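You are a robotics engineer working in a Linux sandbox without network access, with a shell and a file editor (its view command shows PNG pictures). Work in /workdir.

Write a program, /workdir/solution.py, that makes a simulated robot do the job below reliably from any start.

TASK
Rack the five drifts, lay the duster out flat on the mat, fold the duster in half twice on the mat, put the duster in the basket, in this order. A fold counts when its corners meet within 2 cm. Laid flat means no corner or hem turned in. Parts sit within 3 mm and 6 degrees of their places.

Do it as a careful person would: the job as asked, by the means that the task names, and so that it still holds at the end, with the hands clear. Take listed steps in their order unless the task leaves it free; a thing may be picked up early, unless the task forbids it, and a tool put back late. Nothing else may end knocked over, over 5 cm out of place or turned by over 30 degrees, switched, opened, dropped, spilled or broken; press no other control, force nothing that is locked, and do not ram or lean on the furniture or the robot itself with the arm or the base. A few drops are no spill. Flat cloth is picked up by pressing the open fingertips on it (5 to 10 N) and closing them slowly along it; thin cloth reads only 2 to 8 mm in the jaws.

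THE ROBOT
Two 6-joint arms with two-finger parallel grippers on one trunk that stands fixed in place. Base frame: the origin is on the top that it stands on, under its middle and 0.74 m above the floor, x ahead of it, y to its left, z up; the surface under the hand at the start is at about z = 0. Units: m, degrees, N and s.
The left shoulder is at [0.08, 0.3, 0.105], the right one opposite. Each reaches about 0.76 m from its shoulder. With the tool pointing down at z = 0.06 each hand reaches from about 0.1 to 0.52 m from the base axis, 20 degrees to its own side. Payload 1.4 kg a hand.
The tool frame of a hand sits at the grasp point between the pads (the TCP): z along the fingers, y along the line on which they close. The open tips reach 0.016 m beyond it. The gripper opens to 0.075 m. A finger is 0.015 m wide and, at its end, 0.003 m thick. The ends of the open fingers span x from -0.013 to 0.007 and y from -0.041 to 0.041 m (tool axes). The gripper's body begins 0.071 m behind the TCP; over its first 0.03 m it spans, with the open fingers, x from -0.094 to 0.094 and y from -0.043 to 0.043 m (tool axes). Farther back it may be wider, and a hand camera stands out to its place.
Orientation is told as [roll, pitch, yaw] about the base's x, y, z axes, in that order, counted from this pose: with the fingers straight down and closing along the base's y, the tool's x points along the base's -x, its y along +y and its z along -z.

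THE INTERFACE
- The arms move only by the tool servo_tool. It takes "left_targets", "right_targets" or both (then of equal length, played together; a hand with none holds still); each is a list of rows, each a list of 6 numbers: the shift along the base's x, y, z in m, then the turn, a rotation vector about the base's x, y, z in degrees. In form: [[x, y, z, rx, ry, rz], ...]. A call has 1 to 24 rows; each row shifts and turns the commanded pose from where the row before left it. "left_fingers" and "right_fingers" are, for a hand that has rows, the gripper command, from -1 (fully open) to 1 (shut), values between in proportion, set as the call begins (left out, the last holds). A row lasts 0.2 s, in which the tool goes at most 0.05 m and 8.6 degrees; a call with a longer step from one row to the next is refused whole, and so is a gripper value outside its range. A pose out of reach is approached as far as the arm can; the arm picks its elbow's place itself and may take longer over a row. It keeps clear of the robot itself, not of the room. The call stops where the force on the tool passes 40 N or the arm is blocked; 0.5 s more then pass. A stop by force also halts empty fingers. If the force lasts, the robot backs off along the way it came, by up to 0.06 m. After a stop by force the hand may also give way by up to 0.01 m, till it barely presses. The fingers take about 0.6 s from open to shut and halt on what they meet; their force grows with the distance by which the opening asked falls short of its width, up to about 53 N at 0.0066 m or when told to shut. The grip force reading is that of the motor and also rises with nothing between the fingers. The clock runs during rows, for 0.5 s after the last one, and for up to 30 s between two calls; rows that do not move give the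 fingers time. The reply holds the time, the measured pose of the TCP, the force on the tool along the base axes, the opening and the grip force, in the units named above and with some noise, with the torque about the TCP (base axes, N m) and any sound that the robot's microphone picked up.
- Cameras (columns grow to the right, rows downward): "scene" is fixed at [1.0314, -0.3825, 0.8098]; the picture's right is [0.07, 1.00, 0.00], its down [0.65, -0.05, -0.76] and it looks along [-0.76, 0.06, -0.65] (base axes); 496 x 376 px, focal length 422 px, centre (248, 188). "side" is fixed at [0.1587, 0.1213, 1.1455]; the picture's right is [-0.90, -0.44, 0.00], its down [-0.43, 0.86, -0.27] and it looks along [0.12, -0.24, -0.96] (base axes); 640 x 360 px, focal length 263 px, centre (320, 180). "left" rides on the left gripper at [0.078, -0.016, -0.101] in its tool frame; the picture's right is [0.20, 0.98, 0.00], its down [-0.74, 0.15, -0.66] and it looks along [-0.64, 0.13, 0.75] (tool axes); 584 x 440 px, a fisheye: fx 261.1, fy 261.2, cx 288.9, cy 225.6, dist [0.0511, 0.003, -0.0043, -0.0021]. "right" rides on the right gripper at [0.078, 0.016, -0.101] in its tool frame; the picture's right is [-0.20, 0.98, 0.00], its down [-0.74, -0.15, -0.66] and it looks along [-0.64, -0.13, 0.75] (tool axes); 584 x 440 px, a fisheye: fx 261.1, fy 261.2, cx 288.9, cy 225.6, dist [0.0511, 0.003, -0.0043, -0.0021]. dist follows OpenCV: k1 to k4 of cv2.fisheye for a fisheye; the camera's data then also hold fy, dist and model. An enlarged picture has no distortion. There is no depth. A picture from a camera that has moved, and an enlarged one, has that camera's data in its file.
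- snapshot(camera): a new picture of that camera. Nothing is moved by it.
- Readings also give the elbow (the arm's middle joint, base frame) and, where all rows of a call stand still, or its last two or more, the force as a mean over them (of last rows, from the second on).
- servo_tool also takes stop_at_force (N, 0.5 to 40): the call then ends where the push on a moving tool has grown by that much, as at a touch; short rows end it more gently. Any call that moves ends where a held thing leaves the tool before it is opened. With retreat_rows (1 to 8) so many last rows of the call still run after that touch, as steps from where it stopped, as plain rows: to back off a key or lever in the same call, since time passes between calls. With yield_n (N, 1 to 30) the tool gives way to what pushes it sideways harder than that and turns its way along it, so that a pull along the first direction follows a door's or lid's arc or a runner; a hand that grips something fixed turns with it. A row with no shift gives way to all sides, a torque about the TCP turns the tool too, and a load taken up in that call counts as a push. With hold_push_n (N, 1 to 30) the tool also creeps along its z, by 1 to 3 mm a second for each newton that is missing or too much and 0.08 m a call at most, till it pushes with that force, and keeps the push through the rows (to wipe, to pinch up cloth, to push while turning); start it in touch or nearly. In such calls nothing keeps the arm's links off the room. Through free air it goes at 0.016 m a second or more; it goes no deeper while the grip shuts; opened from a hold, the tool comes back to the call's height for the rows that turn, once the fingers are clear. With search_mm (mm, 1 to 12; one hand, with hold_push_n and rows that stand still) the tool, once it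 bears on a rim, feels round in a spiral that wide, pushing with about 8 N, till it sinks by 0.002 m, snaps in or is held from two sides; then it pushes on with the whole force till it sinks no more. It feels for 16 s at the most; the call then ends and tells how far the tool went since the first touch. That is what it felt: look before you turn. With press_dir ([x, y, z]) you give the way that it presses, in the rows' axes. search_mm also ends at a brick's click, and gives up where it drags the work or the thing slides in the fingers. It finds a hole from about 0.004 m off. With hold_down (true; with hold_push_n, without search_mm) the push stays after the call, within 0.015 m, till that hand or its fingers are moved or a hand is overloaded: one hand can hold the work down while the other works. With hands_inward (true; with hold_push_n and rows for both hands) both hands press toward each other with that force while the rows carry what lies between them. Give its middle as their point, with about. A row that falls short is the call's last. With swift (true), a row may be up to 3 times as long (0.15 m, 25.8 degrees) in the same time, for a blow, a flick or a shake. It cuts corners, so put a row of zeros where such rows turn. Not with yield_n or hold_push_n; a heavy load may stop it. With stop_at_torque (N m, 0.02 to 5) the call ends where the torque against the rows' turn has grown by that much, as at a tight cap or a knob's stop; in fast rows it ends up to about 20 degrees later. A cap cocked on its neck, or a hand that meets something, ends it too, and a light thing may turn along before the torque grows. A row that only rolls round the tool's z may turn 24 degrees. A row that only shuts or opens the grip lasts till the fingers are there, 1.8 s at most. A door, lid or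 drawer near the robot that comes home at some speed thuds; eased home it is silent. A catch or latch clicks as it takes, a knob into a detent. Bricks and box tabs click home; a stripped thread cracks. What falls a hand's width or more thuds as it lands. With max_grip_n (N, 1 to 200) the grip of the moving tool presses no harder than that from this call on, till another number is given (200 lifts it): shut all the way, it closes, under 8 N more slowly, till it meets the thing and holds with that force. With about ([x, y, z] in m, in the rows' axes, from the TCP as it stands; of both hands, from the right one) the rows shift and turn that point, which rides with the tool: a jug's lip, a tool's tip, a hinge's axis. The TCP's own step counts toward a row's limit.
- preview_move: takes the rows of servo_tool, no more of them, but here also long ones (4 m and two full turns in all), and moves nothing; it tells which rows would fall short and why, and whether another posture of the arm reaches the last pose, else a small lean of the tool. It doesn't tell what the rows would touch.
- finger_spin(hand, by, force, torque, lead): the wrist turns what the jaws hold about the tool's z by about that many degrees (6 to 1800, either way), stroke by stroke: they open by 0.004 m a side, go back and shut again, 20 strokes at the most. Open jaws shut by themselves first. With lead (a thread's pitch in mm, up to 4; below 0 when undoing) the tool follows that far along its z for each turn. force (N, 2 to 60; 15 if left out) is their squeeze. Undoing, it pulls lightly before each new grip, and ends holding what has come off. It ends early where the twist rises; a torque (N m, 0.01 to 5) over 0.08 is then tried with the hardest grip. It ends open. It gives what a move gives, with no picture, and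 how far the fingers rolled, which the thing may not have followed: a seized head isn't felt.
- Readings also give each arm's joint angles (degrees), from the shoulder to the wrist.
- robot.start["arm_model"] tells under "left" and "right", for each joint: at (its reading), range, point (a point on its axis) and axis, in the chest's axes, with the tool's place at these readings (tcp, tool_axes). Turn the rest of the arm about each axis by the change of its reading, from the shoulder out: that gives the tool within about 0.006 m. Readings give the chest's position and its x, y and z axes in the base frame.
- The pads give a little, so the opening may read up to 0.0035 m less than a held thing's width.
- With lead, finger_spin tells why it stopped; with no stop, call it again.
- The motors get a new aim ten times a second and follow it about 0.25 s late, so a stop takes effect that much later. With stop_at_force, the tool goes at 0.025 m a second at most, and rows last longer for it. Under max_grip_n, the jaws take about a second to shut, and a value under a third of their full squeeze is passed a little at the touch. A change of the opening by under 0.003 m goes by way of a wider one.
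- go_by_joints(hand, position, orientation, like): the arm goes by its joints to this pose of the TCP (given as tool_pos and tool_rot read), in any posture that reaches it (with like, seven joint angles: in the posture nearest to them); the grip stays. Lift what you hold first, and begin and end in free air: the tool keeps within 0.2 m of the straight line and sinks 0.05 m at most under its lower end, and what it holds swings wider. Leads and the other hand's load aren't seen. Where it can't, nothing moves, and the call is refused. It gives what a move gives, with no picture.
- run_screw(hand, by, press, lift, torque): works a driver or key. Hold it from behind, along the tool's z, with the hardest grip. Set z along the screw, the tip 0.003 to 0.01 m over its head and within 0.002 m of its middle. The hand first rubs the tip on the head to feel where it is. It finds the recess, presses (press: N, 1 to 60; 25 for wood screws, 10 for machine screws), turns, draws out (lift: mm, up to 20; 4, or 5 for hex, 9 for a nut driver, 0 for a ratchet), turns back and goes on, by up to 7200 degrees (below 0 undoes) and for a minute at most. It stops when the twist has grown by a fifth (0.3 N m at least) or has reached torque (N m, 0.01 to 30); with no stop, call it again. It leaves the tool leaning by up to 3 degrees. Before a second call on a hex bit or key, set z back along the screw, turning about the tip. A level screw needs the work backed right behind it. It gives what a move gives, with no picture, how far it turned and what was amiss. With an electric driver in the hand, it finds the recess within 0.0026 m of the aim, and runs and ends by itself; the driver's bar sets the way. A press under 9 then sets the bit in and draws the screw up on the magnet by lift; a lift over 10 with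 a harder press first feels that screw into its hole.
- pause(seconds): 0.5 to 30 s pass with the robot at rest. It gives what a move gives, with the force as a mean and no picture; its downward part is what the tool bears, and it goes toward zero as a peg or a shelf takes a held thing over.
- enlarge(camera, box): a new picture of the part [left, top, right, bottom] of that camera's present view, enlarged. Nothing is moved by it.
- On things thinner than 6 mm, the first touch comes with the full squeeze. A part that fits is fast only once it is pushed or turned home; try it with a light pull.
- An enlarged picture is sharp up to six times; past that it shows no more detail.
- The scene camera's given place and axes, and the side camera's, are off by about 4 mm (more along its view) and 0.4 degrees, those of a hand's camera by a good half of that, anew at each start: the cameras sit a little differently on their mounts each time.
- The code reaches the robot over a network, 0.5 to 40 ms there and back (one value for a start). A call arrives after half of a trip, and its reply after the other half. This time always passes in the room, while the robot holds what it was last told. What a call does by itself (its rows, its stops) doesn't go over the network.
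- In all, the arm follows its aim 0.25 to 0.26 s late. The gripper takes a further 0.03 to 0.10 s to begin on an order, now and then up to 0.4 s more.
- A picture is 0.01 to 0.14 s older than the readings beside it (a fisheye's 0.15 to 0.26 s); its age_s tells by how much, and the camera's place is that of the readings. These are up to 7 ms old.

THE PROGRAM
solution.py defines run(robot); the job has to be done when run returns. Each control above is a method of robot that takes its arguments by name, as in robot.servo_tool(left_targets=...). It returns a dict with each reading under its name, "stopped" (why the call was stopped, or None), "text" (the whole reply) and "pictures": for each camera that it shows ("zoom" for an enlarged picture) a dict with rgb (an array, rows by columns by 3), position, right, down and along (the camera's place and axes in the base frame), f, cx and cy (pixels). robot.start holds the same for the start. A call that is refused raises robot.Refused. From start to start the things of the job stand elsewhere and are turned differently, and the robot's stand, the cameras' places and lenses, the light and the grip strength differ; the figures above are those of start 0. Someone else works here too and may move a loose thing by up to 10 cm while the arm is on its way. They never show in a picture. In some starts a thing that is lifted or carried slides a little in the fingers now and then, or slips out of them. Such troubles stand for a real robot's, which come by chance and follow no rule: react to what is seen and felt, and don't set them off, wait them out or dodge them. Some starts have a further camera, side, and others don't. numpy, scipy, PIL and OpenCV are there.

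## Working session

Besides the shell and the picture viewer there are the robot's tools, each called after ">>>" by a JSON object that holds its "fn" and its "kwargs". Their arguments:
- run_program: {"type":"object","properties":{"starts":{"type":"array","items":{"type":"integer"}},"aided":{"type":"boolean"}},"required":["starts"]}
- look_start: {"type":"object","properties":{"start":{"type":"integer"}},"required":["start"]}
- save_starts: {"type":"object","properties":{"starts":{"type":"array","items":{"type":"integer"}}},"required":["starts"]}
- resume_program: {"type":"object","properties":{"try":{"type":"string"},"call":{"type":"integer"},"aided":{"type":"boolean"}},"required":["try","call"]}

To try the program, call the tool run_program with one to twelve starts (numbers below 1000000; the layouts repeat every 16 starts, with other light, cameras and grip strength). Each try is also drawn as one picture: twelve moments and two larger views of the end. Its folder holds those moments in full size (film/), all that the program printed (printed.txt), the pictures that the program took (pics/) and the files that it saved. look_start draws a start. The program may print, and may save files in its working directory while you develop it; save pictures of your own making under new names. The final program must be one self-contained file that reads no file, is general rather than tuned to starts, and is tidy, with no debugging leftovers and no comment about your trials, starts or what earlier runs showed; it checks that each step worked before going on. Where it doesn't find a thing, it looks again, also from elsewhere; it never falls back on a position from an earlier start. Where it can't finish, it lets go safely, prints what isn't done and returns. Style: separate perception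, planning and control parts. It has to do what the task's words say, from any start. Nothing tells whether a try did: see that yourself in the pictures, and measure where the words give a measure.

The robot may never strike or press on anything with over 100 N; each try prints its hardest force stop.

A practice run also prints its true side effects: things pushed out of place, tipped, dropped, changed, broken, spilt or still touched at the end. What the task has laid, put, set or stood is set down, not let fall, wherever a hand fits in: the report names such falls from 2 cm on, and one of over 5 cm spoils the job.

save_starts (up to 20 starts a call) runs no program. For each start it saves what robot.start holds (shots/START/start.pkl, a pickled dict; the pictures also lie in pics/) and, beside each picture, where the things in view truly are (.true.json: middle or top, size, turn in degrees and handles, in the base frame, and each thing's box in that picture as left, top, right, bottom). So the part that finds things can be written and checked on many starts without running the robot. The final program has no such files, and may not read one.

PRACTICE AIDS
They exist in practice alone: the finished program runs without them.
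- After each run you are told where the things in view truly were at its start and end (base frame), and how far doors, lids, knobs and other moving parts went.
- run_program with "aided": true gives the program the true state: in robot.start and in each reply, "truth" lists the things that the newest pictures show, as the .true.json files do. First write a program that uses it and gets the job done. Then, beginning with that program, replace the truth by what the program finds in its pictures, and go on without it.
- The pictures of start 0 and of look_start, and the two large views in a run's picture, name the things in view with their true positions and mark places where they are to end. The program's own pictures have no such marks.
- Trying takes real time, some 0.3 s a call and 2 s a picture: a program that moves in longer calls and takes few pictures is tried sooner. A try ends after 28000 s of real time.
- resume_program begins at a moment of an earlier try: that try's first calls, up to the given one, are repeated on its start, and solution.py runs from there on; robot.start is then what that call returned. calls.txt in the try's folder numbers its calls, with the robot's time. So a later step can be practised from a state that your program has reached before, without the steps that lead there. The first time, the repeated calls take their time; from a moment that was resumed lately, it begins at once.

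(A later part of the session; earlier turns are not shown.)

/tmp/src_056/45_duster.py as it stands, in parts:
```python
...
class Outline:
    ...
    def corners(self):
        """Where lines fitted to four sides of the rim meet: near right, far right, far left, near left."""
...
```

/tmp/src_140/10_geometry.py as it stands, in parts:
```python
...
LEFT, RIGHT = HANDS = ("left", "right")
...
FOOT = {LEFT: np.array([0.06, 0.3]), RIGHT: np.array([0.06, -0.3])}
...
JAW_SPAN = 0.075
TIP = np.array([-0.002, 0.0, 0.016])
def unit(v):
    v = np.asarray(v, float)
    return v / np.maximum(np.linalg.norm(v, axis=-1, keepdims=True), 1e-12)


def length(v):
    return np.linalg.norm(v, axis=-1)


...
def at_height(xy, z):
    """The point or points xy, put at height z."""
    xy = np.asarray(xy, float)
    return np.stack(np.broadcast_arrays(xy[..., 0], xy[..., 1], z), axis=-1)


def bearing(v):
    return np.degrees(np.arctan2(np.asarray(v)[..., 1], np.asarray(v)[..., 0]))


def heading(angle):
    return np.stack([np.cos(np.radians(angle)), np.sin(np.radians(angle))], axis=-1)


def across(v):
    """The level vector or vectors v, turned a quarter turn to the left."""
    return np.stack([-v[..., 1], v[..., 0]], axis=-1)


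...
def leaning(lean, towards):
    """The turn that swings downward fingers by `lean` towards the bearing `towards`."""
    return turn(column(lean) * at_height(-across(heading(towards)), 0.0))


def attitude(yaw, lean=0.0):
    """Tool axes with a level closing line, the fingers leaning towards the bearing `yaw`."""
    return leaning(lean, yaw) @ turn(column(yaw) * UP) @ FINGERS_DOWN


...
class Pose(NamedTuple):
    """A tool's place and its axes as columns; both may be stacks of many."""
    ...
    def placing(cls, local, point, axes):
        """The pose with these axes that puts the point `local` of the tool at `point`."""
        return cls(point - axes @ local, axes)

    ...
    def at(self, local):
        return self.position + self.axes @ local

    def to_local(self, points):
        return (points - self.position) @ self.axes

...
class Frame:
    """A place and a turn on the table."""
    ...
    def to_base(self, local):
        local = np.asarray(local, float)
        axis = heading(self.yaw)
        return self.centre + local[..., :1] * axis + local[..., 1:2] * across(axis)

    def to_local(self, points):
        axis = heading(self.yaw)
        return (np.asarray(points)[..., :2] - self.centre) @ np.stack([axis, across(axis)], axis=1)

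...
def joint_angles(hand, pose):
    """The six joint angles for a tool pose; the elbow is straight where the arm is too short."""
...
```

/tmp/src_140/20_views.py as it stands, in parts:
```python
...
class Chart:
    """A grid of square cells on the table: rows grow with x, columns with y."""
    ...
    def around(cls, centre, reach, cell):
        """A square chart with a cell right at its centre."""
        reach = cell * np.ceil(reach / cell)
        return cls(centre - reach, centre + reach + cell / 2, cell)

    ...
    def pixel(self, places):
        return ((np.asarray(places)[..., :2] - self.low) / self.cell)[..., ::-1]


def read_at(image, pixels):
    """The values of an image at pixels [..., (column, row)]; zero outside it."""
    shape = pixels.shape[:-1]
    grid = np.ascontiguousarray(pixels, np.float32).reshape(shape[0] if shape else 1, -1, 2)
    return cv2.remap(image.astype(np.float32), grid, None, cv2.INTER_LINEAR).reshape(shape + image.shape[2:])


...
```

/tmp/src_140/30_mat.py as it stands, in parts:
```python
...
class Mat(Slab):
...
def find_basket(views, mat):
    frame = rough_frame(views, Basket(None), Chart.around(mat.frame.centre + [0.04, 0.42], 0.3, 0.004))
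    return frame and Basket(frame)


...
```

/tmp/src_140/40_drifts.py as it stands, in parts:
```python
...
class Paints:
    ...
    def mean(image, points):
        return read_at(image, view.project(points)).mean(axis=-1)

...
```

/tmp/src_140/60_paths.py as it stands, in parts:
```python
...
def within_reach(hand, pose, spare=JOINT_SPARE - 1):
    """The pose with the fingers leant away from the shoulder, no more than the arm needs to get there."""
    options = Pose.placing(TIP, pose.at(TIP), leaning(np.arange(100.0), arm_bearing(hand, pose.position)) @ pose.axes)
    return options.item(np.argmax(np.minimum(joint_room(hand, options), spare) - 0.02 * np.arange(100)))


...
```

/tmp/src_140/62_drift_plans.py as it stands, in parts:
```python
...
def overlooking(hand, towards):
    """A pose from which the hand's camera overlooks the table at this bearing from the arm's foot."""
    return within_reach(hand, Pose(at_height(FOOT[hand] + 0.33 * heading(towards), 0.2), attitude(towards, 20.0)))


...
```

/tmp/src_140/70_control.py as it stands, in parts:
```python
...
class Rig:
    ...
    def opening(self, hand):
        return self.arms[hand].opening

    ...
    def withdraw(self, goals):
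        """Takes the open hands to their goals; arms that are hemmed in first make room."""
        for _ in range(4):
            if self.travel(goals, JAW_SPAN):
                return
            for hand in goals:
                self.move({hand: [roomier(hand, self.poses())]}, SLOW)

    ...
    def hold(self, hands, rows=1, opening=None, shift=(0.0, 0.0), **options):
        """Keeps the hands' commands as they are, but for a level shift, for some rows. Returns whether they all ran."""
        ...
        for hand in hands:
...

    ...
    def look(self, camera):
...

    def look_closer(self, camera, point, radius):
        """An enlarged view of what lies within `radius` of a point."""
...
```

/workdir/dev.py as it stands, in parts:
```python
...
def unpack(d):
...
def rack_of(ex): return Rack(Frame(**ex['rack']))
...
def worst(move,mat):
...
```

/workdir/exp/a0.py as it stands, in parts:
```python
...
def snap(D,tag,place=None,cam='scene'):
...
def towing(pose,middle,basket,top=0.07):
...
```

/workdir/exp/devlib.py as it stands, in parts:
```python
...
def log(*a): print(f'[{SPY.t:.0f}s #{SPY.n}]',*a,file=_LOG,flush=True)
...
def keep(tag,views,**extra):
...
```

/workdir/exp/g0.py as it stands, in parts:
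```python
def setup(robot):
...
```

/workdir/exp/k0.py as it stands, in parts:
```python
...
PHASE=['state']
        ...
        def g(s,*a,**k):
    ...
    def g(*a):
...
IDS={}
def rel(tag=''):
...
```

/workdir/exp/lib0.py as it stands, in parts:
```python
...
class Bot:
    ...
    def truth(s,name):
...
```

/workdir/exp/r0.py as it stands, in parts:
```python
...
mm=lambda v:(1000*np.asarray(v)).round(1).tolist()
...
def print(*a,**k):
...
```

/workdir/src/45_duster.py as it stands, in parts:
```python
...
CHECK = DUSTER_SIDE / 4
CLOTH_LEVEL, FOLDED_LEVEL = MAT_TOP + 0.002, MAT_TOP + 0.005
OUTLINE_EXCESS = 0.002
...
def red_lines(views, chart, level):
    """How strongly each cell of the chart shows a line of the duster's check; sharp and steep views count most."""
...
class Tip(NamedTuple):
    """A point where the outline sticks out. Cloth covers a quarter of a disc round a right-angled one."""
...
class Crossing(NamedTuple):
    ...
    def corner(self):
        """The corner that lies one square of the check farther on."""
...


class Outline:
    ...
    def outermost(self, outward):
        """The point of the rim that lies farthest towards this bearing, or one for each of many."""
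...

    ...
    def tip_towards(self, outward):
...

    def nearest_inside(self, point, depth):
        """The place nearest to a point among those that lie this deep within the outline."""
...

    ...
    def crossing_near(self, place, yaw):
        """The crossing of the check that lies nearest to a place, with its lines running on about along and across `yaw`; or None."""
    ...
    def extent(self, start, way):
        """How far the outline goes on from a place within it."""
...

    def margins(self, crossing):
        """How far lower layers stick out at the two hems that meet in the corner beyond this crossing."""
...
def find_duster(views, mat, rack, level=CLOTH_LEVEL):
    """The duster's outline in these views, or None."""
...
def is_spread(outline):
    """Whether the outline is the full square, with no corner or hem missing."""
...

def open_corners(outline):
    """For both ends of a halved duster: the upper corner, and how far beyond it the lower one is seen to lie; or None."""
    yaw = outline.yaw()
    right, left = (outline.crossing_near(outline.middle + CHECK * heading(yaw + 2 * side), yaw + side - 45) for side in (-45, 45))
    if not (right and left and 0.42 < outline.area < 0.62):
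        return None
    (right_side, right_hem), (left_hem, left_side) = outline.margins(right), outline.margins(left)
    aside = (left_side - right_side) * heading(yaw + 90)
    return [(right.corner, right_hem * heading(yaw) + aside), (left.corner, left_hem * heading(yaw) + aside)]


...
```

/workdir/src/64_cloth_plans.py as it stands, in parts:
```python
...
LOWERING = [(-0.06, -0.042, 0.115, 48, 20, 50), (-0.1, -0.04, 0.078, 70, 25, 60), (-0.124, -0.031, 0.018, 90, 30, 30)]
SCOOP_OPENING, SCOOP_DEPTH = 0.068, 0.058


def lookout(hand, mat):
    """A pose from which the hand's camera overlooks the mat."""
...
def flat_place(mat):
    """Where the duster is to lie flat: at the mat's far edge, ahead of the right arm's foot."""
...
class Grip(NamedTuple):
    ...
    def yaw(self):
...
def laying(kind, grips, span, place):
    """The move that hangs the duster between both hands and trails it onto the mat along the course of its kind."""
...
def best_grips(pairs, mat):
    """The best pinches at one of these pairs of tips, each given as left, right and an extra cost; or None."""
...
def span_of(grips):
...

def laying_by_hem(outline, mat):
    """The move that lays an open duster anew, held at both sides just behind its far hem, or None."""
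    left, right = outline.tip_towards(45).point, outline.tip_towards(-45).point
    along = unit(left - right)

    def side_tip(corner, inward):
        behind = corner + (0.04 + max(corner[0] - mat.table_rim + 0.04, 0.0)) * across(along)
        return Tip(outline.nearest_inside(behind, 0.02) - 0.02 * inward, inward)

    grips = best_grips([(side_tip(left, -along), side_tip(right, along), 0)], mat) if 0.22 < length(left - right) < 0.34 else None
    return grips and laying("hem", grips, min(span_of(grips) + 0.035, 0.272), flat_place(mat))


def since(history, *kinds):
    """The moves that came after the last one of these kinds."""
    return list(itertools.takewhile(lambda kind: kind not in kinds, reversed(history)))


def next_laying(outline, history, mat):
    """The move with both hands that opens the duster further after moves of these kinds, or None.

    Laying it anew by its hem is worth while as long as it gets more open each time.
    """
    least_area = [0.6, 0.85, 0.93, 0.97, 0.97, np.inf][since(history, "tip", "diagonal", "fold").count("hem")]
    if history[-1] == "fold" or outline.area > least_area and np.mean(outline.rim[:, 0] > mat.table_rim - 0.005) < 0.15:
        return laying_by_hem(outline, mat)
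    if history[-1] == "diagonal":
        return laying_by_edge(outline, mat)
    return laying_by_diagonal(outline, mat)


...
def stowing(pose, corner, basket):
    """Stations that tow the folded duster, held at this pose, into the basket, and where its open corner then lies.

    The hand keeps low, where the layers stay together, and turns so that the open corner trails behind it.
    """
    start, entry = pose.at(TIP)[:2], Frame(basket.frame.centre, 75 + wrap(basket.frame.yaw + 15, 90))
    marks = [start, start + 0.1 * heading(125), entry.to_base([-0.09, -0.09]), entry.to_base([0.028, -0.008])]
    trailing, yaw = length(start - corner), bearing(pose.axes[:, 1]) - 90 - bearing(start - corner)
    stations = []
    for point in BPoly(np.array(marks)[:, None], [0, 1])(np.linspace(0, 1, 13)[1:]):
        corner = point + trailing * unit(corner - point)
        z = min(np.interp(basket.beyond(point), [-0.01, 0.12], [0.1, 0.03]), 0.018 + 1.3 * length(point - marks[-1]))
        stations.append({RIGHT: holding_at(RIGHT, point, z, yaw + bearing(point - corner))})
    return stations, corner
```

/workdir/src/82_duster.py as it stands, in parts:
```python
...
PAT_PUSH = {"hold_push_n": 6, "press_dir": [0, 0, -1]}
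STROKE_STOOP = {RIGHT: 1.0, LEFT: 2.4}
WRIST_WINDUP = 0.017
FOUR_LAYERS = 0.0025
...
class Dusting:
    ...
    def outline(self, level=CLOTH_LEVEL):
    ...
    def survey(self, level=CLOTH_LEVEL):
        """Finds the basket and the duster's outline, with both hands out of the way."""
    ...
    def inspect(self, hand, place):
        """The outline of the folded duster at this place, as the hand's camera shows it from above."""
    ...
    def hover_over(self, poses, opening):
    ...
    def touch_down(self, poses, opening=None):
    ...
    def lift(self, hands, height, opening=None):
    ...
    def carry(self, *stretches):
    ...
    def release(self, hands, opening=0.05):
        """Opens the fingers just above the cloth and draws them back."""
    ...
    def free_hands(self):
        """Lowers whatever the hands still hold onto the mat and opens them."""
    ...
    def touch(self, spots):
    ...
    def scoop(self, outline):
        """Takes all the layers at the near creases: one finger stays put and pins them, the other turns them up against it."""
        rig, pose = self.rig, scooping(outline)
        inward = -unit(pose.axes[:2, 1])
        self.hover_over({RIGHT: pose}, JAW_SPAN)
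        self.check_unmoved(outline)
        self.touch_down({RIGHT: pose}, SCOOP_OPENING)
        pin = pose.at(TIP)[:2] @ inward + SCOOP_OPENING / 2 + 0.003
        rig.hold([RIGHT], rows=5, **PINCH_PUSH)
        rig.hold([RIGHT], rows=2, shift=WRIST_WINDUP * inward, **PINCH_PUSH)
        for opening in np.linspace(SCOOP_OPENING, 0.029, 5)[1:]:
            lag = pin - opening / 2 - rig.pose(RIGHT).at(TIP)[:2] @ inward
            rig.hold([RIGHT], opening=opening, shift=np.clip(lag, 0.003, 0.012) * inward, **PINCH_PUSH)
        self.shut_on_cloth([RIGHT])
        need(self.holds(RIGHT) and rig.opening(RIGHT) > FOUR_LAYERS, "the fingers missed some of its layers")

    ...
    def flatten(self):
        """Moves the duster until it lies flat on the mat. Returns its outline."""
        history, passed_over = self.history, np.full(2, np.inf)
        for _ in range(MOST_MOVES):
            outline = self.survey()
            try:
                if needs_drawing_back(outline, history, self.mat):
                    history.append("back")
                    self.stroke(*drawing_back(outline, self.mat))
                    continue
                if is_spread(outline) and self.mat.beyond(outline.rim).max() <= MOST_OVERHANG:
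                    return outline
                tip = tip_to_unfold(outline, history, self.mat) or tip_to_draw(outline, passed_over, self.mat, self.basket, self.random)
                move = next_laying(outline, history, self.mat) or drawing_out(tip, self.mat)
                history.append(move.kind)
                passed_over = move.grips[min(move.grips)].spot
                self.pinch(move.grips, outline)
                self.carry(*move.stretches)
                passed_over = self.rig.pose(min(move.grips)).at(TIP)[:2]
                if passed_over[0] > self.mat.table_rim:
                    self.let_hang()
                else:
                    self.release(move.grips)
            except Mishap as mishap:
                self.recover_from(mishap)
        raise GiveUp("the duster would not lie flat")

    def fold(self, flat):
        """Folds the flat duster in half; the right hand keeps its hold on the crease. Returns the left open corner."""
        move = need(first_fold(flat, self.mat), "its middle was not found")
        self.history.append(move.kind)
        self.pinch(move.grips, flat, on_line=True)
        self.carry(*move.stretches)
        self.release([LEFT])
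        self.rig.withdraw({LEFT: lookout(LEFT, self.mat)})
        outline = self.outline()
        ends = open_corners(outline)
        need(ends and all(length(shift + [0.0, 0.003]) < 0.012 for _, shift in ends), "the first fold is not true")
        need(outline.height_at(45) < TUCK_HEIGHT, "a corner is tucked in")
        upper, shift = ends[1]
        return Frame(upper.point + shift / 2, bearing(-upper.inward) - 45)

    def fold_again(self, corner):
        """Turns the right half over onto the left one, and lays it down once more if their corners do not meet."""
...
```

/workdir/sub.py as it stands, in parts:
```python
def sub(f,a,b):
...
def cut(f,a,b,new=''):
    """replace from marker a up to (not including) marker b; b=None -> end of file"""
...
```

```bash
cd /workdir && cp -r src /tmp/src_148
python3 - <<'E'
from sub import *
sub('src/45_duster.py','''def open_corners(outline):''','''def lies_right_way(outline):
    """Whether the two red hems of an open duster meet at its near left or its far right corner.

    Those two corners are the stiff ones of the weave: they do not curl up where the folds hide them.
    """
    chart, red = Chart.around(outline.middle, 0.22, 0.001), []
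    lines = ndimage.maximum_filter(red_lines(outline.views, chart, outline.level), 9)
    for outward in heading(outline.yaw() + np.arange(0, 360, 90)):
        hem = outline.rim[unit(outline.rim - outline.middle) @ outward > 0.8]
        red.append(np.mean(read_at(lines, chart.pixel(hem - 0.003 * outward)) > 0.02))
    return (red[0] - red[2]) * (red[1] - red[3]) < 0.1


def open_corners(outline):''')
cut('src/64_cloth_plans.py','def laying_by_hem','def since','''def laying_by_hem(outline, mat, turned_over):
    """The move that lays an open duster anew, held at both sides by its far hem or, to turn it over, by its near one; or None."""
    left, right = (outline.tip_towards(side * (135 if turned_over else 45)).point for side in (1, -1))
    along = unit(left - right)
    onward = across(-along if turned_over else along)

    def side_tip(corner, inward):
        spot = corner + (0.04 + max(corner[0] - mat.table_rim + 0.04, 0.0)) * onward
        return Tip(outline.nearest_inside(spot, 0.02) - 0.02 * inward, inward)

    grips = best_grips([(side_tip(left, -along), side_tip(right, along), 0)], mat) if 0.22 < length(left - right) < 0.34 else None
    return grips and laying("hem", grips, min(span_of(grips) + 0.035, 0.272), flat_place(mat))


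''')
sub('src/64_cloth_plans.py','''        return laying_by_hem(outline, mat)''','''        return laying_by_hem(outline, mat, history[-1] != "fold" and not lies_right_way(outline))''')
sub('src/82_duster.py','''if is_spread(outline) and self.mat''','''if is_spread(outline) and lies_right_way(outline) and self.mat''')
E
cat > /tmp/par3.py <<'E'
from dev import *
F=pickle.load(open('/tmp/flats.pkl','rb')); seen=set(); t0=time.time()
for run,n,vs,t,ex in F[:44]:
    views=[unpack(v) for v in vs]; c=np.array(t['own_corners'])
    ids=[int(np.argmax(c[:,:2]@d)) for d in ([-1,1],[1,1],[1,-1],[-1,-1])]
    if (run[4:],ids[0]) in seen: continue
    seen.add((run[4:],ids[0]))
    mat=Mat(Frame(**ex['mat'])); o=find_duster(views,mat,rack_of(ex)); outline=o
    chart, red = Chart.around(outline.middle, 0.22, 0.001), []
    lines = ndimage.maximum_filter(red_lines(outline.views, chart, outline.level), 9)
    for outward in heading(outline.yaw() + np.arange(0, 360, 90)):
        hem = outline.rim[unit(outline.rim - outline.middle) @ outward > 0.8]
        r=read_at(lines, chart.pixel(hem - 0.003 * outward)); red.append((round(float(np.mean(r > 0.02)),1),round(1000*float(np.median(r)))))
    s=''
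    if ids[0]%2:
        m=laying_by_hem(o,mat,True); s=m and ({h:(g.spot.round(3),round(g.yaw),round(g.cost)) for h,g in m.grips.items()},worst(m,mat).min(0).round(3))
    print(run,ids[0],lies_right_way(o),red,s)
E
python3 - < /tmp/par3.py
```

```text
144_start166 1 False [(1.0, 48), (1.0, 35), (0.1, 3), (0.2, 2)] None
144_start164 1 False [(0.2, 3), (0.2, 2), (1.0, 38), (0.9, 29)] None
144_start164 2 True [(1.0, 45), (0.2, 2), (0.2, 3), (1.0, 30)] 
144_start163 0 True [(0.2, 2), (1.0, 30), (1.0, 38), (0.2, 3)] 
144_start162 2 True [(1.0, 49), (0.2, 3), (0.1, 5), (0.2, 6)] 
144_start161 2 True [(1.0, 35), (0.2, 2), (0.1, 2), (1.0, 38)] 
144_start161 1 False [(1.0, 37), (1.0, 32), (0.1, 3), (0.2, 2)] None
144_start159 1 False [(0.2, 4), (0.2, 3), (0.9, 32), (1.0, 48)] ({'left': (array([ 0.174, -0.14 ]), -93, 14), 'right': (array([ 0.16 , -0.414]), -93, 206)}, array([0.031, 7.006, 0.038]))
144_start158 0 True [(0.2, 3), (1.0, 33), (1.0, 33), (0.2, 2)] 
144_start158 1 False [(1.0, 37), (1.0, 32), (0.2, 3), (0.2, 2)] ({'left': (array([ 0.177, -0.146]), -91, 14), 'right': (array([ 0.171, -0.413]), -91, 67)}, array([0.036, 6.997, 0.038]))
144_start156 1 False [(0.2, 3), (0.1, 3), (0.6, 28), (1.0, 36)] ({'right': (array([ 0.174, -0.419]), -90, 36), 'left': (array([ 0.172, -0.15 ]), -90, 14)}, array([0.037, 6.989, 0.038]))
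144_start156 2 True [(0.2, 10), (0.2, 3), (0.2, 6), (1.0, 41)] 
144_start155 2 True [(1.0, 42), (0.2, 2), (0.2, 2), (1.0, 32)] 
144_start155 3 False [(0.2, 3), (0.2, 2), (0.9, 33), (1.0, 30)] None
144_start154 2 True [(1.0, 51), (0.2, 2), (0.2, 3), (1.0, 36)] 
143_start122 3 False [(0.2, 2), (0.2, 3), (0.9, 33), (1.0, 29)] ({'left': (array([ 0.207, -0.155]), -93, 18), 'right': (array([ 0.183, -0.425]), -93, 30)}, array([0.049, 7.022, 0.038]))
139_start153 0 True [(0.2, 2), (1.0, 30), (1.0, 30), (0.1, 2)] 
139_start152 1 False [(0.2, 2), (0.2, 2), (1.0, 41), (1.0, 39)] ({'left': (array([ 0.168, -0.14 ]), -88, 14), 'right': (array([ 0.18, -0.41]), -88, 36)}, array([0.038, 6.987, 0.038]))
139_start151 1 False [(1.0, 43), (1.0, 33), (0.2, 2), (0.2, 2)] ({'right': (array([ 0.174, -0.417]), -86, 58), 'left': (array([ 0.154, -0.148]), -86, 17)}, array([0.033, 6.989, 0.038]))
139_start148 0 True [(0.2, 2), (1.0, 32), (1.0, 38), (0.2, 2)] 
139_start148 1 False [(0.2, 2), (0.2, 3), (1.0, 37), (1.0, 38)] ({'left': (array([ 0.168, -0.149]), -87, 17), 'right': (array([ 0.183, -0.421]), -87, 36)}, array([0.041, 7.018, 0.038]))
139_start147 1 False [(1.0, 47), (1.0, 28), (0.2, 2), (0.1, 2)] ({'left': (array([ 0.193, -0.154]), -92, 18), 'right': (array([ 0.183, -0.427]), -92, 33)}, array([0.048, 7.238, 0.038]))
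139_start146 2 True [(0.8, 29), (0.2, 2), (0.2, 2), (1.0, 34)] 
139_start144 3 False [(0.2, 2), (0.2, 2), (1.0, 34), (1.0, 33)] ({'right': (array([ 0.163, -0.421]), -92, 82), 'left': (array([ 0.175, -0.149]), -92, 14)}, array([0.033, 6.989, 0.038]))
139_start143 1 False [(0.7, 33), (1.0, 36), (0.2, 3), (0.2, 2)] ({'left': (array([ 0.179, -0.138]), -87, 14), 'right': (array([ 0.193, -0.41 ]), -87, 33)}, array([0.047, 7.057, 0.038]))
139_start142 1 False [(1.0, 32), (1.0, 34), (0.2, 3), (0.2, 2)] ({'left': (array([ 0.178, -0.132]), -90, 14), 'right': (array([ 0.178, -0.406]), -90, 47)}, array([0.039, 6.991, 0.038]))
138_start138 3 False [(0.9, 36), (1.0, 35), (0.2, 3), (0.2, 2)] ({'left': (array([ 0.192, -0.143]), -95, 14), 'right': (array([ 0.167, -0.415]), -95, 64)}, array([0.038, 6.988, 0.038]))
138_start137 2 True [(1.0, 48), (0.2, 14), (0.2, 3), (1.0, 39)] 
138_start136 2 True [(1.0, 48), (0.2, 2), (0.2, 2), (1.0, 38)] 
138_start133 2 True [(1.0, 36), (0.2, 2), (0.2, 3), (1.0, 41)] 
```

```bash
cd /workdir && python3 - <<'E'
from sub import *
sub('src/45_duster.py','''red.append(np.mean(read_at(lines, chart.pixel(hem - 0.003 * outward)) > 0.02))
    return (red[0] - red[2]) * (red[1] - red[3]) < 0.1''','''red.append(np.median(read_at(lines, chart.pixel(hem - 0.003 * outward))))
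    return (red[0] - red[2]) * (red[1] - red[3]) < 4e-5''')
sub('src/64_cloth_plans.py','max(corner[0] - mat.table_rim + 0.04, 0.0)) * onward','max(corner[0] - mat.table_rim + 0.04, FOOT[RIGHT][0] + 0.072 - corner[0], 0.0)) * onward')
sub('src/82_duster.py','length(shift + [0.0, 0.003]) < 0.012','length(shift) < 0.012')
E
python3 - < /tmp/par3.py | grep False | sed -E 's/\[\(.*\)\] //' | cut -c1-170 | head -7
cat > exp/b0.py <<'E'
def ident():
    c=np.array(SPY.truth['duster']['own_corners']); o=np.argsort(c[:,1]); r=sorted(o[:2],key=lambda i:c[i,2]); l=sorted(o[2:],key=lambda i:c[i,2]); IDS.update(D=r[0],C=r[1],A=l[0],B=l[1])
def relc(tag,yaw):
    K=corners(); f=lambda v:str((1000*np.append(Frame(np.zeros(2),yaw).to_local(v[:2]),v[2])).round().astype(int).tolist()).replace(' ','')
    log('REL',tag,'A',mm(K['A']),'B',f(K['B']-K['A']),'C',f(K['C']-K['A']),'D',f(K['D']-K['A']),'D-C',f(K['D']-K['C']),'max',round(1000*max(length(a-b) for a in K.values() for b in K.values())))
def look_top(D,hand,place,yaw,tag):
    o=D.inspect(hand,place); keep('z',o.views); top=o.crossing_near(o.middle,yaw); relc(f'{tag} m {mm(o.margins(top))}',bearing(top.ways[0])); return o,top
def jaw(D,hand,pin,way,dist,yaw,opening=0.05,push=6,tilt=1):
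    rig=D.rig; u=heading(way); P=dict(PAT_PUSH,hold_push_n=push)
    poses=[within_reach(hand,Pose.placing(TIP,at_height(pin-(opening/2+0.0015)*u,CLOTH_LEVEL),leaning(tilt,way+180)@attitude(way+s))) for s in (-90,90)]
    pose=min(poses,key=lambda p:abs(joint_angles(hand,p)[5]))
    D.hover_over({hand:pose},JAW_SPAN); D.touch_down({hand:pose},opening); rig.hold([hand],rows=5,**P)
    f=lambda s:rig.pose(hand).at(TIP)[:2]@u+s*rig.opening(hand)/2
    f0=f(-1),f(1); keep('z',[rig.look_closer(hand,rig.pose(hand).at(TIP),0.07)])
    for d in dist:
        opening-=d; rig.hold([hand],rows=2,opening=opening,**P)
        keep('z',[rig.look_closer(hand,rig.pose(hand).at(TIP),0.07)]); relc(f'drag {mm(f(-1)-f0[0])} pin {mm(f(1)-f0[1])}',yaw)
    D.lift([hand],0.05)
def square(D,hand,place,yaw,dist,back=0.045,slant=20,share=0.6,**k):
    o,top=look_top(D,hand,place,yaw,'before'); yaw=bearing(top.ways[0])
    p=top.point+(CHECK-back)*top.ways[0]; m=o.extent(p,top.ways[1])-CHECK-OUTLINE_EXCESS
    jaw(D,hand,p+(CHECK+max(share*m,0.008))*top.ways[1],bearing(top.ways[1])+slant,dist,yaw,**k)
    return look_top(D,hand,place,yaw,'after')
E
cat > exp/b1.py <<'E'
VAR=dict()
def main(robot):
    D=setup(robot); rig=D.rig; D.holding={RIGHT}; D.free_hands(); D.history=['hem','fold']
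    corner=D.fold(D.flatten()); D.fold_again(corner)
    square(D,RIGHT,corner.to_base([-CHECK,-CHECK]),corner.yaw,[0.01,0.01])
E
./var b1 "" "a0 b0"
```

```text
144_start166 1 False ({'left': (array([ 0.178, -0.131]), -91, 14), 'right': (array([ 0.172, -0.402]), -91, 121)}, array([0.034, 6.994, 0.038]))
144_start164 1 False ({'left': (array([ 0.178, -0.146]), -89, 13), 'right': (array([ 0.172, -0.418]), -89, 43)}, array([0.035, 7.307, 0.038]))
144_start161 1 False ({'left': (array([ 0.172, -0.137]), -90, 14), 'right': (array([ 0.172, -0.409]), -90, 90)}, array([0.035, 7.07 , 0.038]))
144_start159 1 False ({'left': (array([ 0.174, -0.14 ]), -93, 15), 'right': (array([ 0.172, -0.412]), -93, 55)}, array([0.038, 7.366, 0.038]))
144_start158 1 False ({'left': (array([ 0.177, -0.146]), -91, 14), 'right': (array([ 0.173, -0.413]), -91, 54)}, array([0.037, 6.998, 0.038]))
144_start156 1 False ({'right': (array([ 0.174, -0.419]), -90, 36), 'left': (array([ 0.172, -0.15 ]), -90, 14)}, array([0.037, 6.989, 0.038]))
144_start155 3 False ({'right': (array([ 0.171, -0.418]), -91, 37), 'left': (array([ 0.171, -0.158]), -91, 18)}, array([0.037, 6.988, 0.038]))
```

>>> {"fn": "resume_program", "kwargs": {"try": "139_start146", "call": 416, "aided": true}}

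```text
start 146: the program ran to its end; ended at 766 s after 126 calls; force stops 0; side effects: none; picture: runs/149_start146/film.png
truly, at the start (base frame, m): red bearing drift middle [0.355, -0.641, 0.025], turned 169.0 degrees; purple bearing drift middle [0.279, -0.804, 0.025], turned -100.0 degrees; blue bearing drift middle [0.417, -0.64, 0.025], turned -56.0 degrees; green bearing drift middle [0.401, -0.736, 0.025], turned -115.0 degrees; orange bearing drift middle [0.352, -0.593, 0.025], turned -52.0 degrees; duster middle [0.257, -0.333, 0.027], its own corners [[0.227, -0.379, 0.005], [0.162, -0.323, 0.005], [0.284, -0.336, 0.065], [0.33, -0.383, 0.004]], 20% lying open; mat top [0.22, -0.3, 0.003], turned 90.0 degrees; cloth basket top [0.294, 0.088, 0.004], turned 102.0 degrees; basket middle [0.294, 0.088, 0.02], turned 102.0 degrees; clipboard middle [-0.105, -0.72, 0.009], turned 176.0 degrees
truly, at the end (base frame, m): red bearing drift middle [0.227, -0.683, 0.033], turned 154.0 degrees; purple bearing drift middle [0.227, -0.635, 0.033], turned -95.0 degrees; blue bearing drift middle [0.227, -0.587, 0.033], turned -77.0 degrees; green bearing drift middle [0.175, -0.663, 0.033], turned -138.0 degrees; orange bearing drift middle [0.175, -0.607, 0.033], turned -52.0 degrees; duster middle [0.321, -0.184, 0.008], its own corners [[0.382, -0.101, 0.004], [0.395, -0.112, 0.007], [0.393, -0.108, 0.004], [0.394, -0.119, 0.018]], 25% lying open; mat top [0.22, -0.3, 0.003], turned 90.0 degrees; cloth basket top [0.294, 0.088, 0.004], turned 102.0 degrees; basket middle [0.294, 0.088, 0.02], turned 102.0 degrees
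real 233 cpu 15
```

```bash
cd /workdir && ./rl 5 330; grep -E "MOVED|STROKED|PHASE" runs/149*/log.txt | cut -c1-40 | tr '\n' ' '
```

```text
08:13:23
#21]   press {'left': ([352.5, -137.1, 7.5], 7.8, 0.2), 'right': ([345.0, -417.0, 6.5], 9.9, 0.1)}
#63] flat 2103 A [111,-125,7] B-A [316,0,-3] D-C [-314,1,6] D-A [4,-312,7] z [7,4,8,14] max 446
#72]   SAY line [264.8, -166.7, 4.9] x offset 0.0
#74]   SAY line [262.6, -422.1, 4.5] x offset 0.5
#75]   press {'left': ([264.5, -166.9, 4.5], 8.5, 0.7), 'right': ([262.6, -422.0, 4.5], 10.6, -0.2)}
#85] half 2103 A [393,-108,4] B-A [2,-4,5] D-C [2,5,-14] D-A [0,-314,0] z [4,9,18,4] max 319
#95]   OVER [0.1, -11.4] crease 6.9 [[-8, 15, 4], [1, 8, 4], [3, 4, 6], [6, -12, 15]] max 32 xy 30
#103]   press {'right': ([374.4, -133.7, 8.2], 9.2, 0.4)}
#107] before m [0.0, 22.0] A [393.0, -108.0, 4.0] B [2,-4,2] C [-9,6,0] D [6,-20,11] D-C [16,-26,11] max 32
#114]   press {'right': ([361.3, -140.4, 7.5], 10.6, -0.5)}
#119] drag 5.9 pin -3.7 A [393.0, -108.0, 4.0] B [1,-5,3] C [-6,1,1] D [1,-18,18] D-C [7,-19,17] max 26
#122] drag 10.9 pin -8.3 A [393.0, -108.0, 4.0] B [1,-5,3] C [-7,-1,2] D [-3,-15,21] D-C [4,-14,19] max 26
#126] after m [0.0, 16.6] A [393.0, -108.0, 4.0] B [2,-4,3] C [-11,7,0] D [1,-11,14] D-C [13,-18,14] max 26
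#126] SAY real 233 cpu 15
[593s #7] PHASE flatten 03:16 12:11 open [596s #14] MOVED hem True {'left': ([352 [667s #55] STROKED {'left': ([262.8, -14 [674s #63] PHASE fold  open 1.0 [674s #63] MOVED fold True {'left': ([26 [709s #85] PHASE fold_again 03:15 12:7 o 
```

View /workdir/my/m.png

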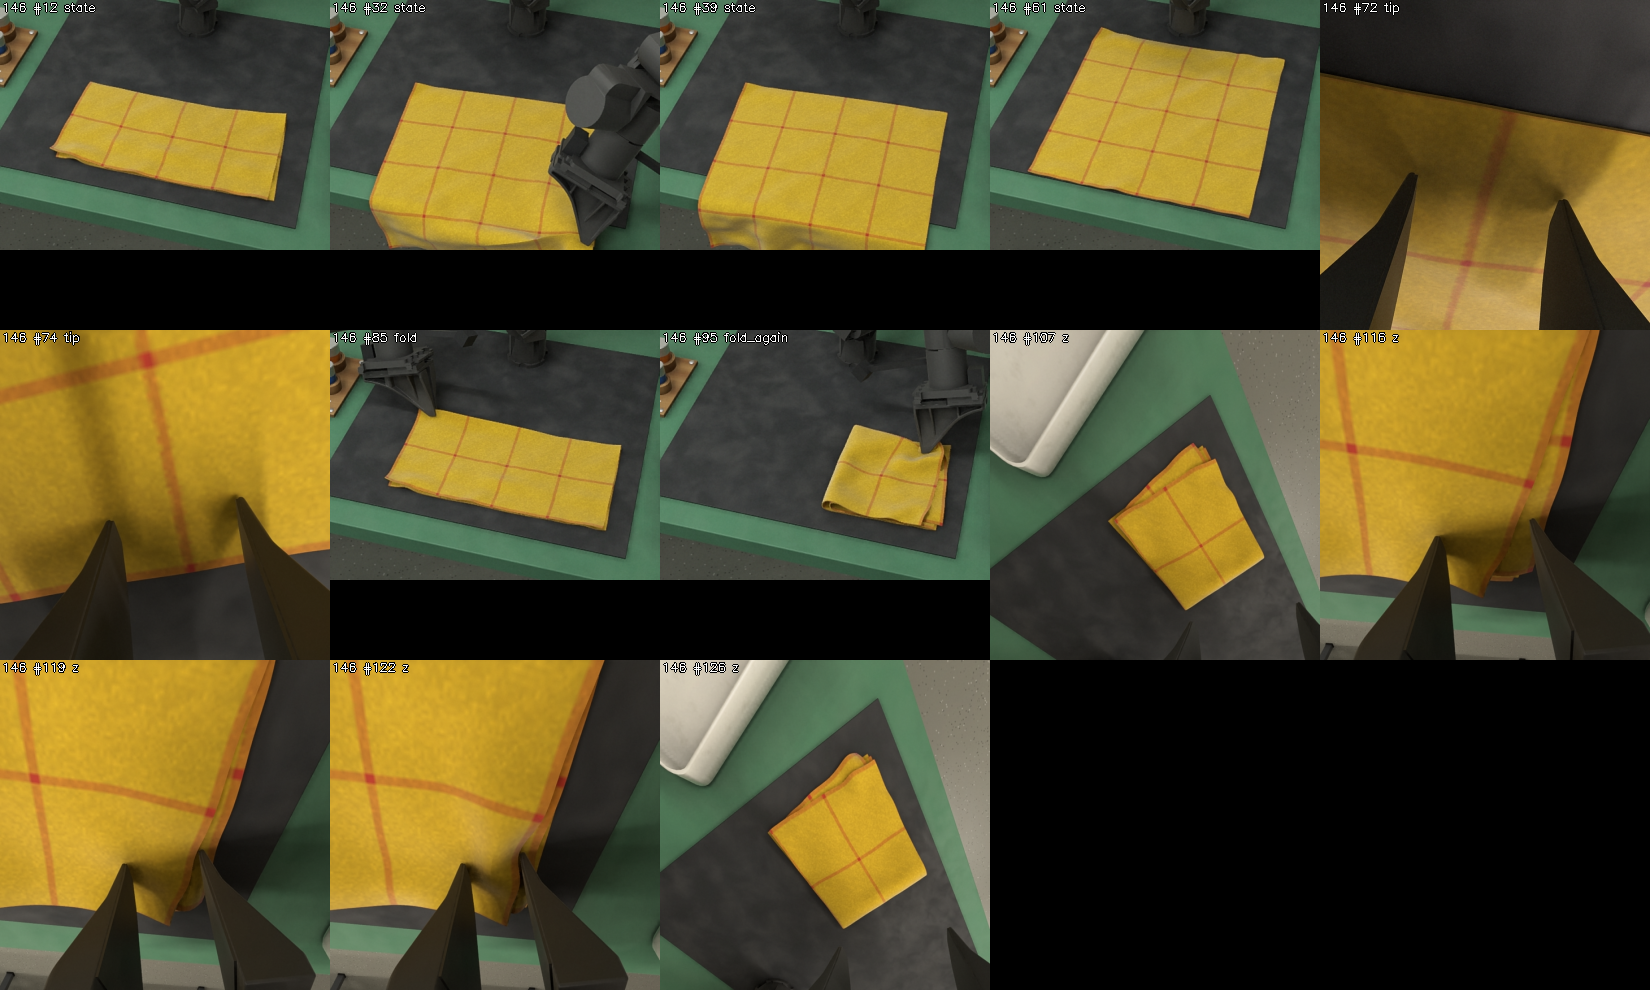

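```bash
cd /workdir
python3 - <<'E'
from sub import *
sub('src/64_cloth_plans.py','[-0.01, 0.12], [0.1, 0.03]','[0.01, 0.12], [TOW_HEIGHT, 0.03]')
sub('src/64_cloth_plans.py','SCOOP_OPENING, SCOOP_DEPTH = 0.068, 0.058\n','SCOOP_OPENING, SCOOP_DEPTH = 0.068, 0.058\nTOW_HEIGHT = 0.06\n')
sub('src/82_duster.py','SCOOP_OPENING / 2 + 0.003','SCOOP_OPENING / 2 + PIN_LEAD')
sub('src/82_duster.py','WRIST_WINDUP = 0.017','WRIST_WINDUP, PIN_LEAD = 0.017, 0.003')
E
cat > exp/b2.py <<'E'
VAR=dict()
_scooping=scooping
def scooping(outline):
    if not VAR.get('c2'): return _scooping(outline)
    yaw=outline.yaw()-90; within=Frame(outline.middle,yaw).to_base([0.0,VAR.get('along',0.015)])
    spot = within - (outline.extent(within, -heading(yaw)) - SCOOP_DEPTH + SCOOP_OPENING / 2) * heading(yaw)
    return within_reach(RIGHT, Pose.placing(TIP, at_height(spot, CLOTH_LEVEL), leaning(4.5, yaw) @ attitude(yaw + 90)))
def main(robot):
    D=setup(robot); rig=D.rig; PHASE[0]='x'; IDS.update(zip('ABCD',map(int,VAR.get('ids','2103')))); globals().update(VAR.get('g',{}))
    o=D.survey(FOLDED_LEVEL); y0=o.yaw(); relc('quarter',y0); D.scoop(o); hy=lambda:bearing(rig.pose(RIGHT).axes[:,1]); h0=hy()
    def see(tag): keep('z',[rig.look_closer('scene',rig.pose(RIGHT).at(TIP)*[1,1,0]-[0,0.03,0],0.16)]); relc(tag,y0+hy()-h0)
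    see('scooped')
    rig.withdraw({LEFT: overlooking(LEFT, 45)}); basket=find_basket(list(map(rig.look,(*rig.fixed,LEFT))),D.mat); P=rig.pose(RIGHT)
    st=towing(P,o.middle,basket,TOW_HEIGHT) if VAR.get('c2') else stowing(P,o.outermost(45),basket)[0]
    for part in (st[:5],st[5:8],st[8:10],st[10:]): D.carry(part); see('tow')
    y=y0+hy()-h0; D.release([RIGHT],0.025); rig.withdraw({RIGHT:lookout(RIGHT,D.mat)})
    look_top(D,LEFT,basket.frame.centre,y,'end')
E
./var b2 "g=dict(WRIST_WINDUP=0.012,PIN_LEAD=-0.002)" "a0 b0"
```

```text
(no output)
```

>>> {"fn": "resume_program", "kwargs": {"try": "149_start146", "call": 542, "aided": true}}

```text
start 146: the program ran to its end; ended at 824 s after 46 calls; force stops 0; side effects: none; picture: runs/150_start146/film.png
truly, at the start (base frame, m): red bearing drift middle [0.355, -0.641, 0.025], turned 169.0 degrees; purple bearing drift middle [0.279, -0.804, 0.025], turned -100.0 degrees; blue bearing drift middle [0.417, -0.64, 0.025], turned -56.0 degrees; green bearing drift middle [0.401, -0.736, 0.025], turned -115.0 degrees; orange bearing drift middle [0.352, -0.593, 0.025], turned -52.0 degrees; duster middle [0.257, -0.333, 0.027], its own corners [[0.227, -0.379, 0.005], [0.162, -0.323, 0.005], [0.284, -0.336, 0.065], [0.33, -0.383, 0.004]], 20% lying open; mat top [0.22, -0.3, 0.003], turned 90.0 degrees; cloth basket top [0.294, 0.088, 0.004], turned 102.0 degrees; basket middle [0.294, 0.088, 0.02], turned 102.0 degrees; clipboard middle [-0.105, -0.72, 0.009], turned 176.0 degrees
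truly, at the end (base frame, m): red bearing drift middle [0.227, -0.683, 0.033], turned 154.0 degrees; purple bearing drift middle [0.227, -0.635, 0.033], turned -95.0 degrees; blue bearing drift middle [0.227, -0.587, 0.033], turned -77.0 degrees; green bearing drift middle [0.175, -0.663, 0.033], turned -138.0 degrees; orange bearing drift middle [0.175, -0.607, 0.033], turned -52.0 degrees; duster middle [0.283, 0.083, 0.01], its own corners [[0.372, 0.024, 0.005], [0.357, 0.005, 0.009], [0.36, 0.005, 0.005], [0.352, 0.019, 0.018]], 25% lying open; mat top [0.22, -0.3, 0.003], turned 90.0 degrees; cloth basket top [0.294, 0.088, 0.004], turned 102.0 degrees; basket middle [0.294, 0.088, 0.02], turned 102.0 degrees
real 140 cpu 5
```

```bash
cd /workdir && ./rl 7 280 | grep -v press; cp my/m.png my/m1.png; ./var b2 "c2=1,ids='3012',g=dict(WRIST_WINDUP=0.017,PIN_LEAD=0.003)" "a0 b0"
```

```text
08:21:31
#10] quarter A [393.0, -108.0, 4.0] B [2,-4,3] C [-11,7,0] D [1,-11,14] D-C [12,-18,14] max 26
#27] SCOOPED 0.0045
#28] scooped A [393.0, -108.0, 4.0] B [4,-4,3] C [-7,10,0] D [-7,-8,12] D-C [0,-18,12] max 22
#34] tow A [404.0, -113.0, 4.0] B [5,-3,3] C [-11,16,0] D [-9,-2,10] D-C [2,-18,10] max 25
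#36] tow A [385.0, -73.0, 1.0] B [4,-3,3] C [-16,15,0] D [-7,-4,9] D-C [9,-18,9] max 27
#38] tow A [367.0, -11.0, 33.0] B [0,-3,5] C [-6,17,-5] D [-1,-4,4] D-C [5,-22,9] max 24
#40] tow A [360.0, 7.0, 5.0] B [0,-3,4] C [-20,11,0] D [-12,-9,13] D-C [7,-20,13] max 25
#46] end m [5.3, 16.1] A [360.0, 5.0, 5.0] B [0,-3,4] C [-18,13,0] D [-15,-7,13] D-C [4,-20,13] max 25
#46] SAY real 140 cpu 5
```

>>> {"fn": "resume_program", "kwargs": {"try": "147_start146", "call": 464, "aided": true}}

```text
start 146: the program ran to its end; ended at 708 s after 47 calls; force stops 0; side effects: none; picture: runs/151_start146/film.png
truly, at the start (base frame, m): red bearing drift middle [0.355, -0.641, 0.025], turned 169.0 degrees; purple bearing drift middle [0.279, -0.804, 0.025], turned -100.0 degrees; blue bearing drift middle [0.417, -0.64, 0.025], turned -56.0 degrees; green bearing drift middle [0.401, -0.736, 0.025], turned -115.0 degrees; orange bearing drift middle [0.352, -0.593, 0.025], turned -52.0 degrees; duster middle [0.257, -0.333, 0.027], its own corners [[0.227, -0.379, 0.005], [0.162, -0.323, 0.005], [0.284, -0.336, 0.065], [0.33, -0.383, 0.004]], 20% lying open; mat top [0.22, -0.3, 0.003], turned 90.0 degrees; cloth basket top [0.294, 0.088, 0.004], turned 102.0 degrees; basket middle [0.294, 0.088, 0.02], turned 102.0 degrees; clipboard middle [-0.105, -0.72, 0.009], turned 176.0 degrees
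truly, at the end (base frame, m): red bearing drift middle [0.227, -0.683, 0.033], turned 154.0 degrees; purple bearing drift middle [0.227, -0.635, 0.033], turned -95.0 degrees; blue bearing drift middle [0.227, -0.587, 0.033], turned -77.0 degrees; green bearing drift middle [0.175, -0.663, 0.033], turned -138.0 degrees; orange bearing drift middle [0.175, -0.607, 0.033], turned -52.0 degrees; duster middle [0.3, 0.077, 0.009], its own corners [[0.379, 0.023, 0.006], [0.389, 0.012, 0.006], [0.394, 0.014, 0.013], [0.377, 0.021, 0.005]], 27% lying open; mat top [0.22, -0.3, 0.003], turned 90.0 degrees; cloth basket top [0.294, 0.088, 0.004], turned 102.0 degrees; basket middle [0.294, 0.088, 0.02], turned 102.0 degrees
real 125 cpu 5
```

```bash
cd /workdir && ./rl 7 280 | grep -v press; python3 -c "
import cv2,numpy as np
cv2.imwrite('my/m.png',np.vstack([cv2.imread('my/m1.png'),cv2.imread('my/m.png')]))"
```

```text
08:25:43
#11] quarter A [387.0, -423.0, 4.0] B [-5,-6,0] C [2,-17,0] D [17,-10,10] D-C [15,7,10] max 24
#28] SCOOPED 0.0072
#29] scooped A [395.0, -416.0, 4.0] B [-2,-3,1] C [7,-14,0] D [18,-11,0] D-C [11,3,0] max 22
#35] tow A [383.0, -237.0, 4.0] B [-1,-2,1] C [8,-13,0] D [19,-10,0] D-C [11,4,0] max 22
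#37] tow A [366.0, -87.0, 4.0] B [-1,-2,1] C [9,-14,0] D [18,-10,1] D-C [10,3,1] max 22
#39] tow A [364.0, 2.0, 6.0] B [2,2,0] C [11,-10,5] D [16,-11,8] D-C [5,-1,3] max 21
#41] tow A [377.0, 29.0, 5.0] B [2,2,1] C [11,-11,1] D [16,-10,8] D-C [5,1,7] max 21
#47] end m [0.0, 0.0] A [377.0, 21.0, 5.0] B [2,2,1] C [10,-11,1] D [15,-10,8] D-C [5,1,7] max 20
#47] SAY real 125 cpu 5
```

View /workdir/my/m.png

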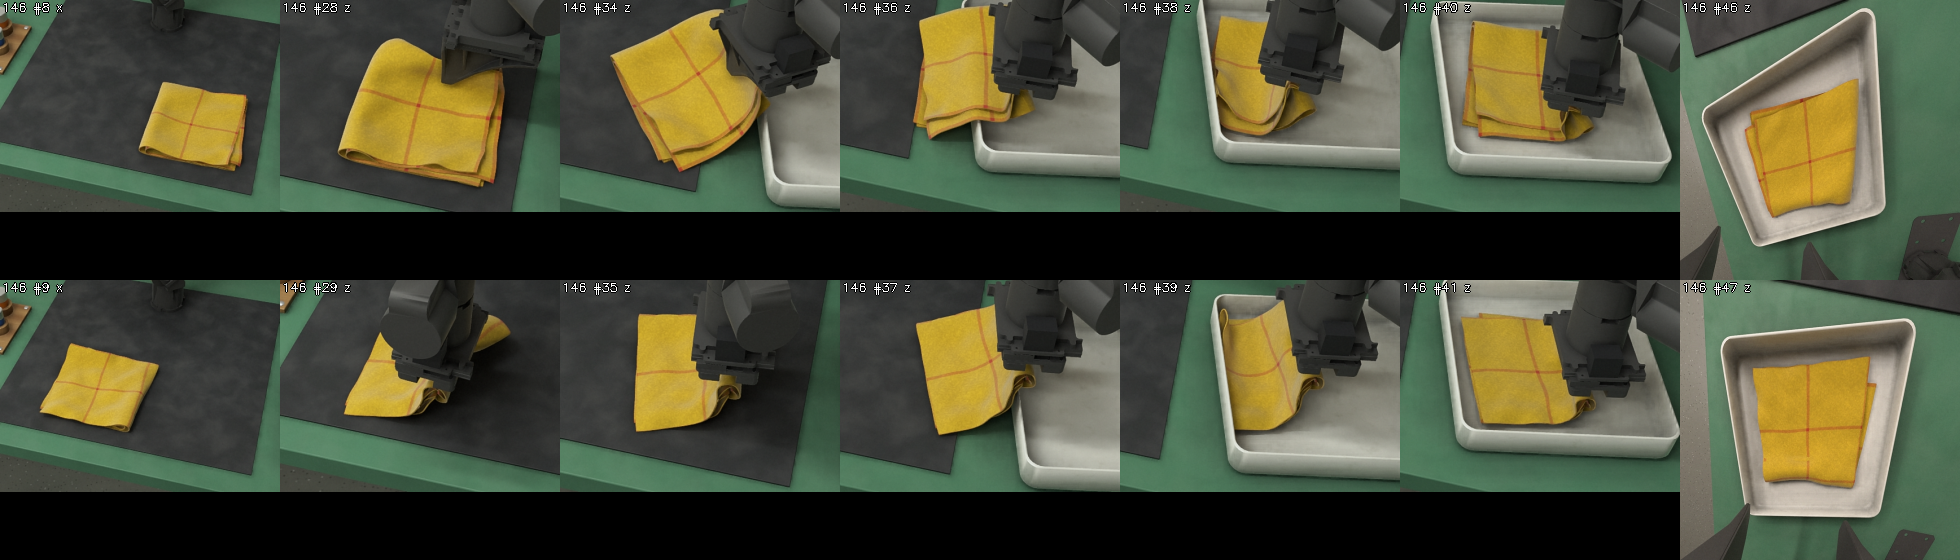

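```bash
cd /workdir
cat >> exp/b0.py <<'E'
def draw(D,hand,spot,way,dist,push=6):
    rig=D.rig; u=heading(way); P=dict(PAT_PUSH,hold_push_n=push)
    D.touch({hand:spot}); rig.hold([hand],rows=5,**P)
    f=lambda:rig.pose(hand).at(TIP)[:2]
    goal=f()+dist*u; total=0
    for k in range(8):
        left=goal-f()
        if left@u<0.003: break
        step=unit(left)*np.clip(length(left),0.004,0.012); total=total+step
        rig.hold([hand],rows=2,shift=step,**P)
        rig.look('scene'); rel(f'left {mm(goal-f())} told {mm(total)}')
    D.lift([hand],0.05); snap(D,'lifted')
E
cat > exp/b3.py <<'E'
VAR=dict()
def main(robot):
    D=setup(robot); rig=D.rig; D.holding={RIGHT}; PHASE[0]='x'; IDS.update(zip('ABCD',map(int,VAR.get('ids','2103'))))
    upper,shift=open_corners(D.outline())[1]; corner=Frame(upper.point+shift/2,bearing(-upper.inward)-45)
    draw(D,LEFT,corner.to_base(VAR.get('spot',[-0.03,-0.035])),VAR.get('way',115),VAR.get('dist',0.012))
    rig.withdraw({LEFT:lookout(LEFT,D.mat)}); corner.centre=corner.to_base([-0.002,0.005])
    D.fold_again(corner); look_top(D,RIGHT,corner.to_base([-CHECK,-CHECK]),corner.yaw,'end')
E
./var b3 "" "a0 b0"
```

```text
(no output)
```

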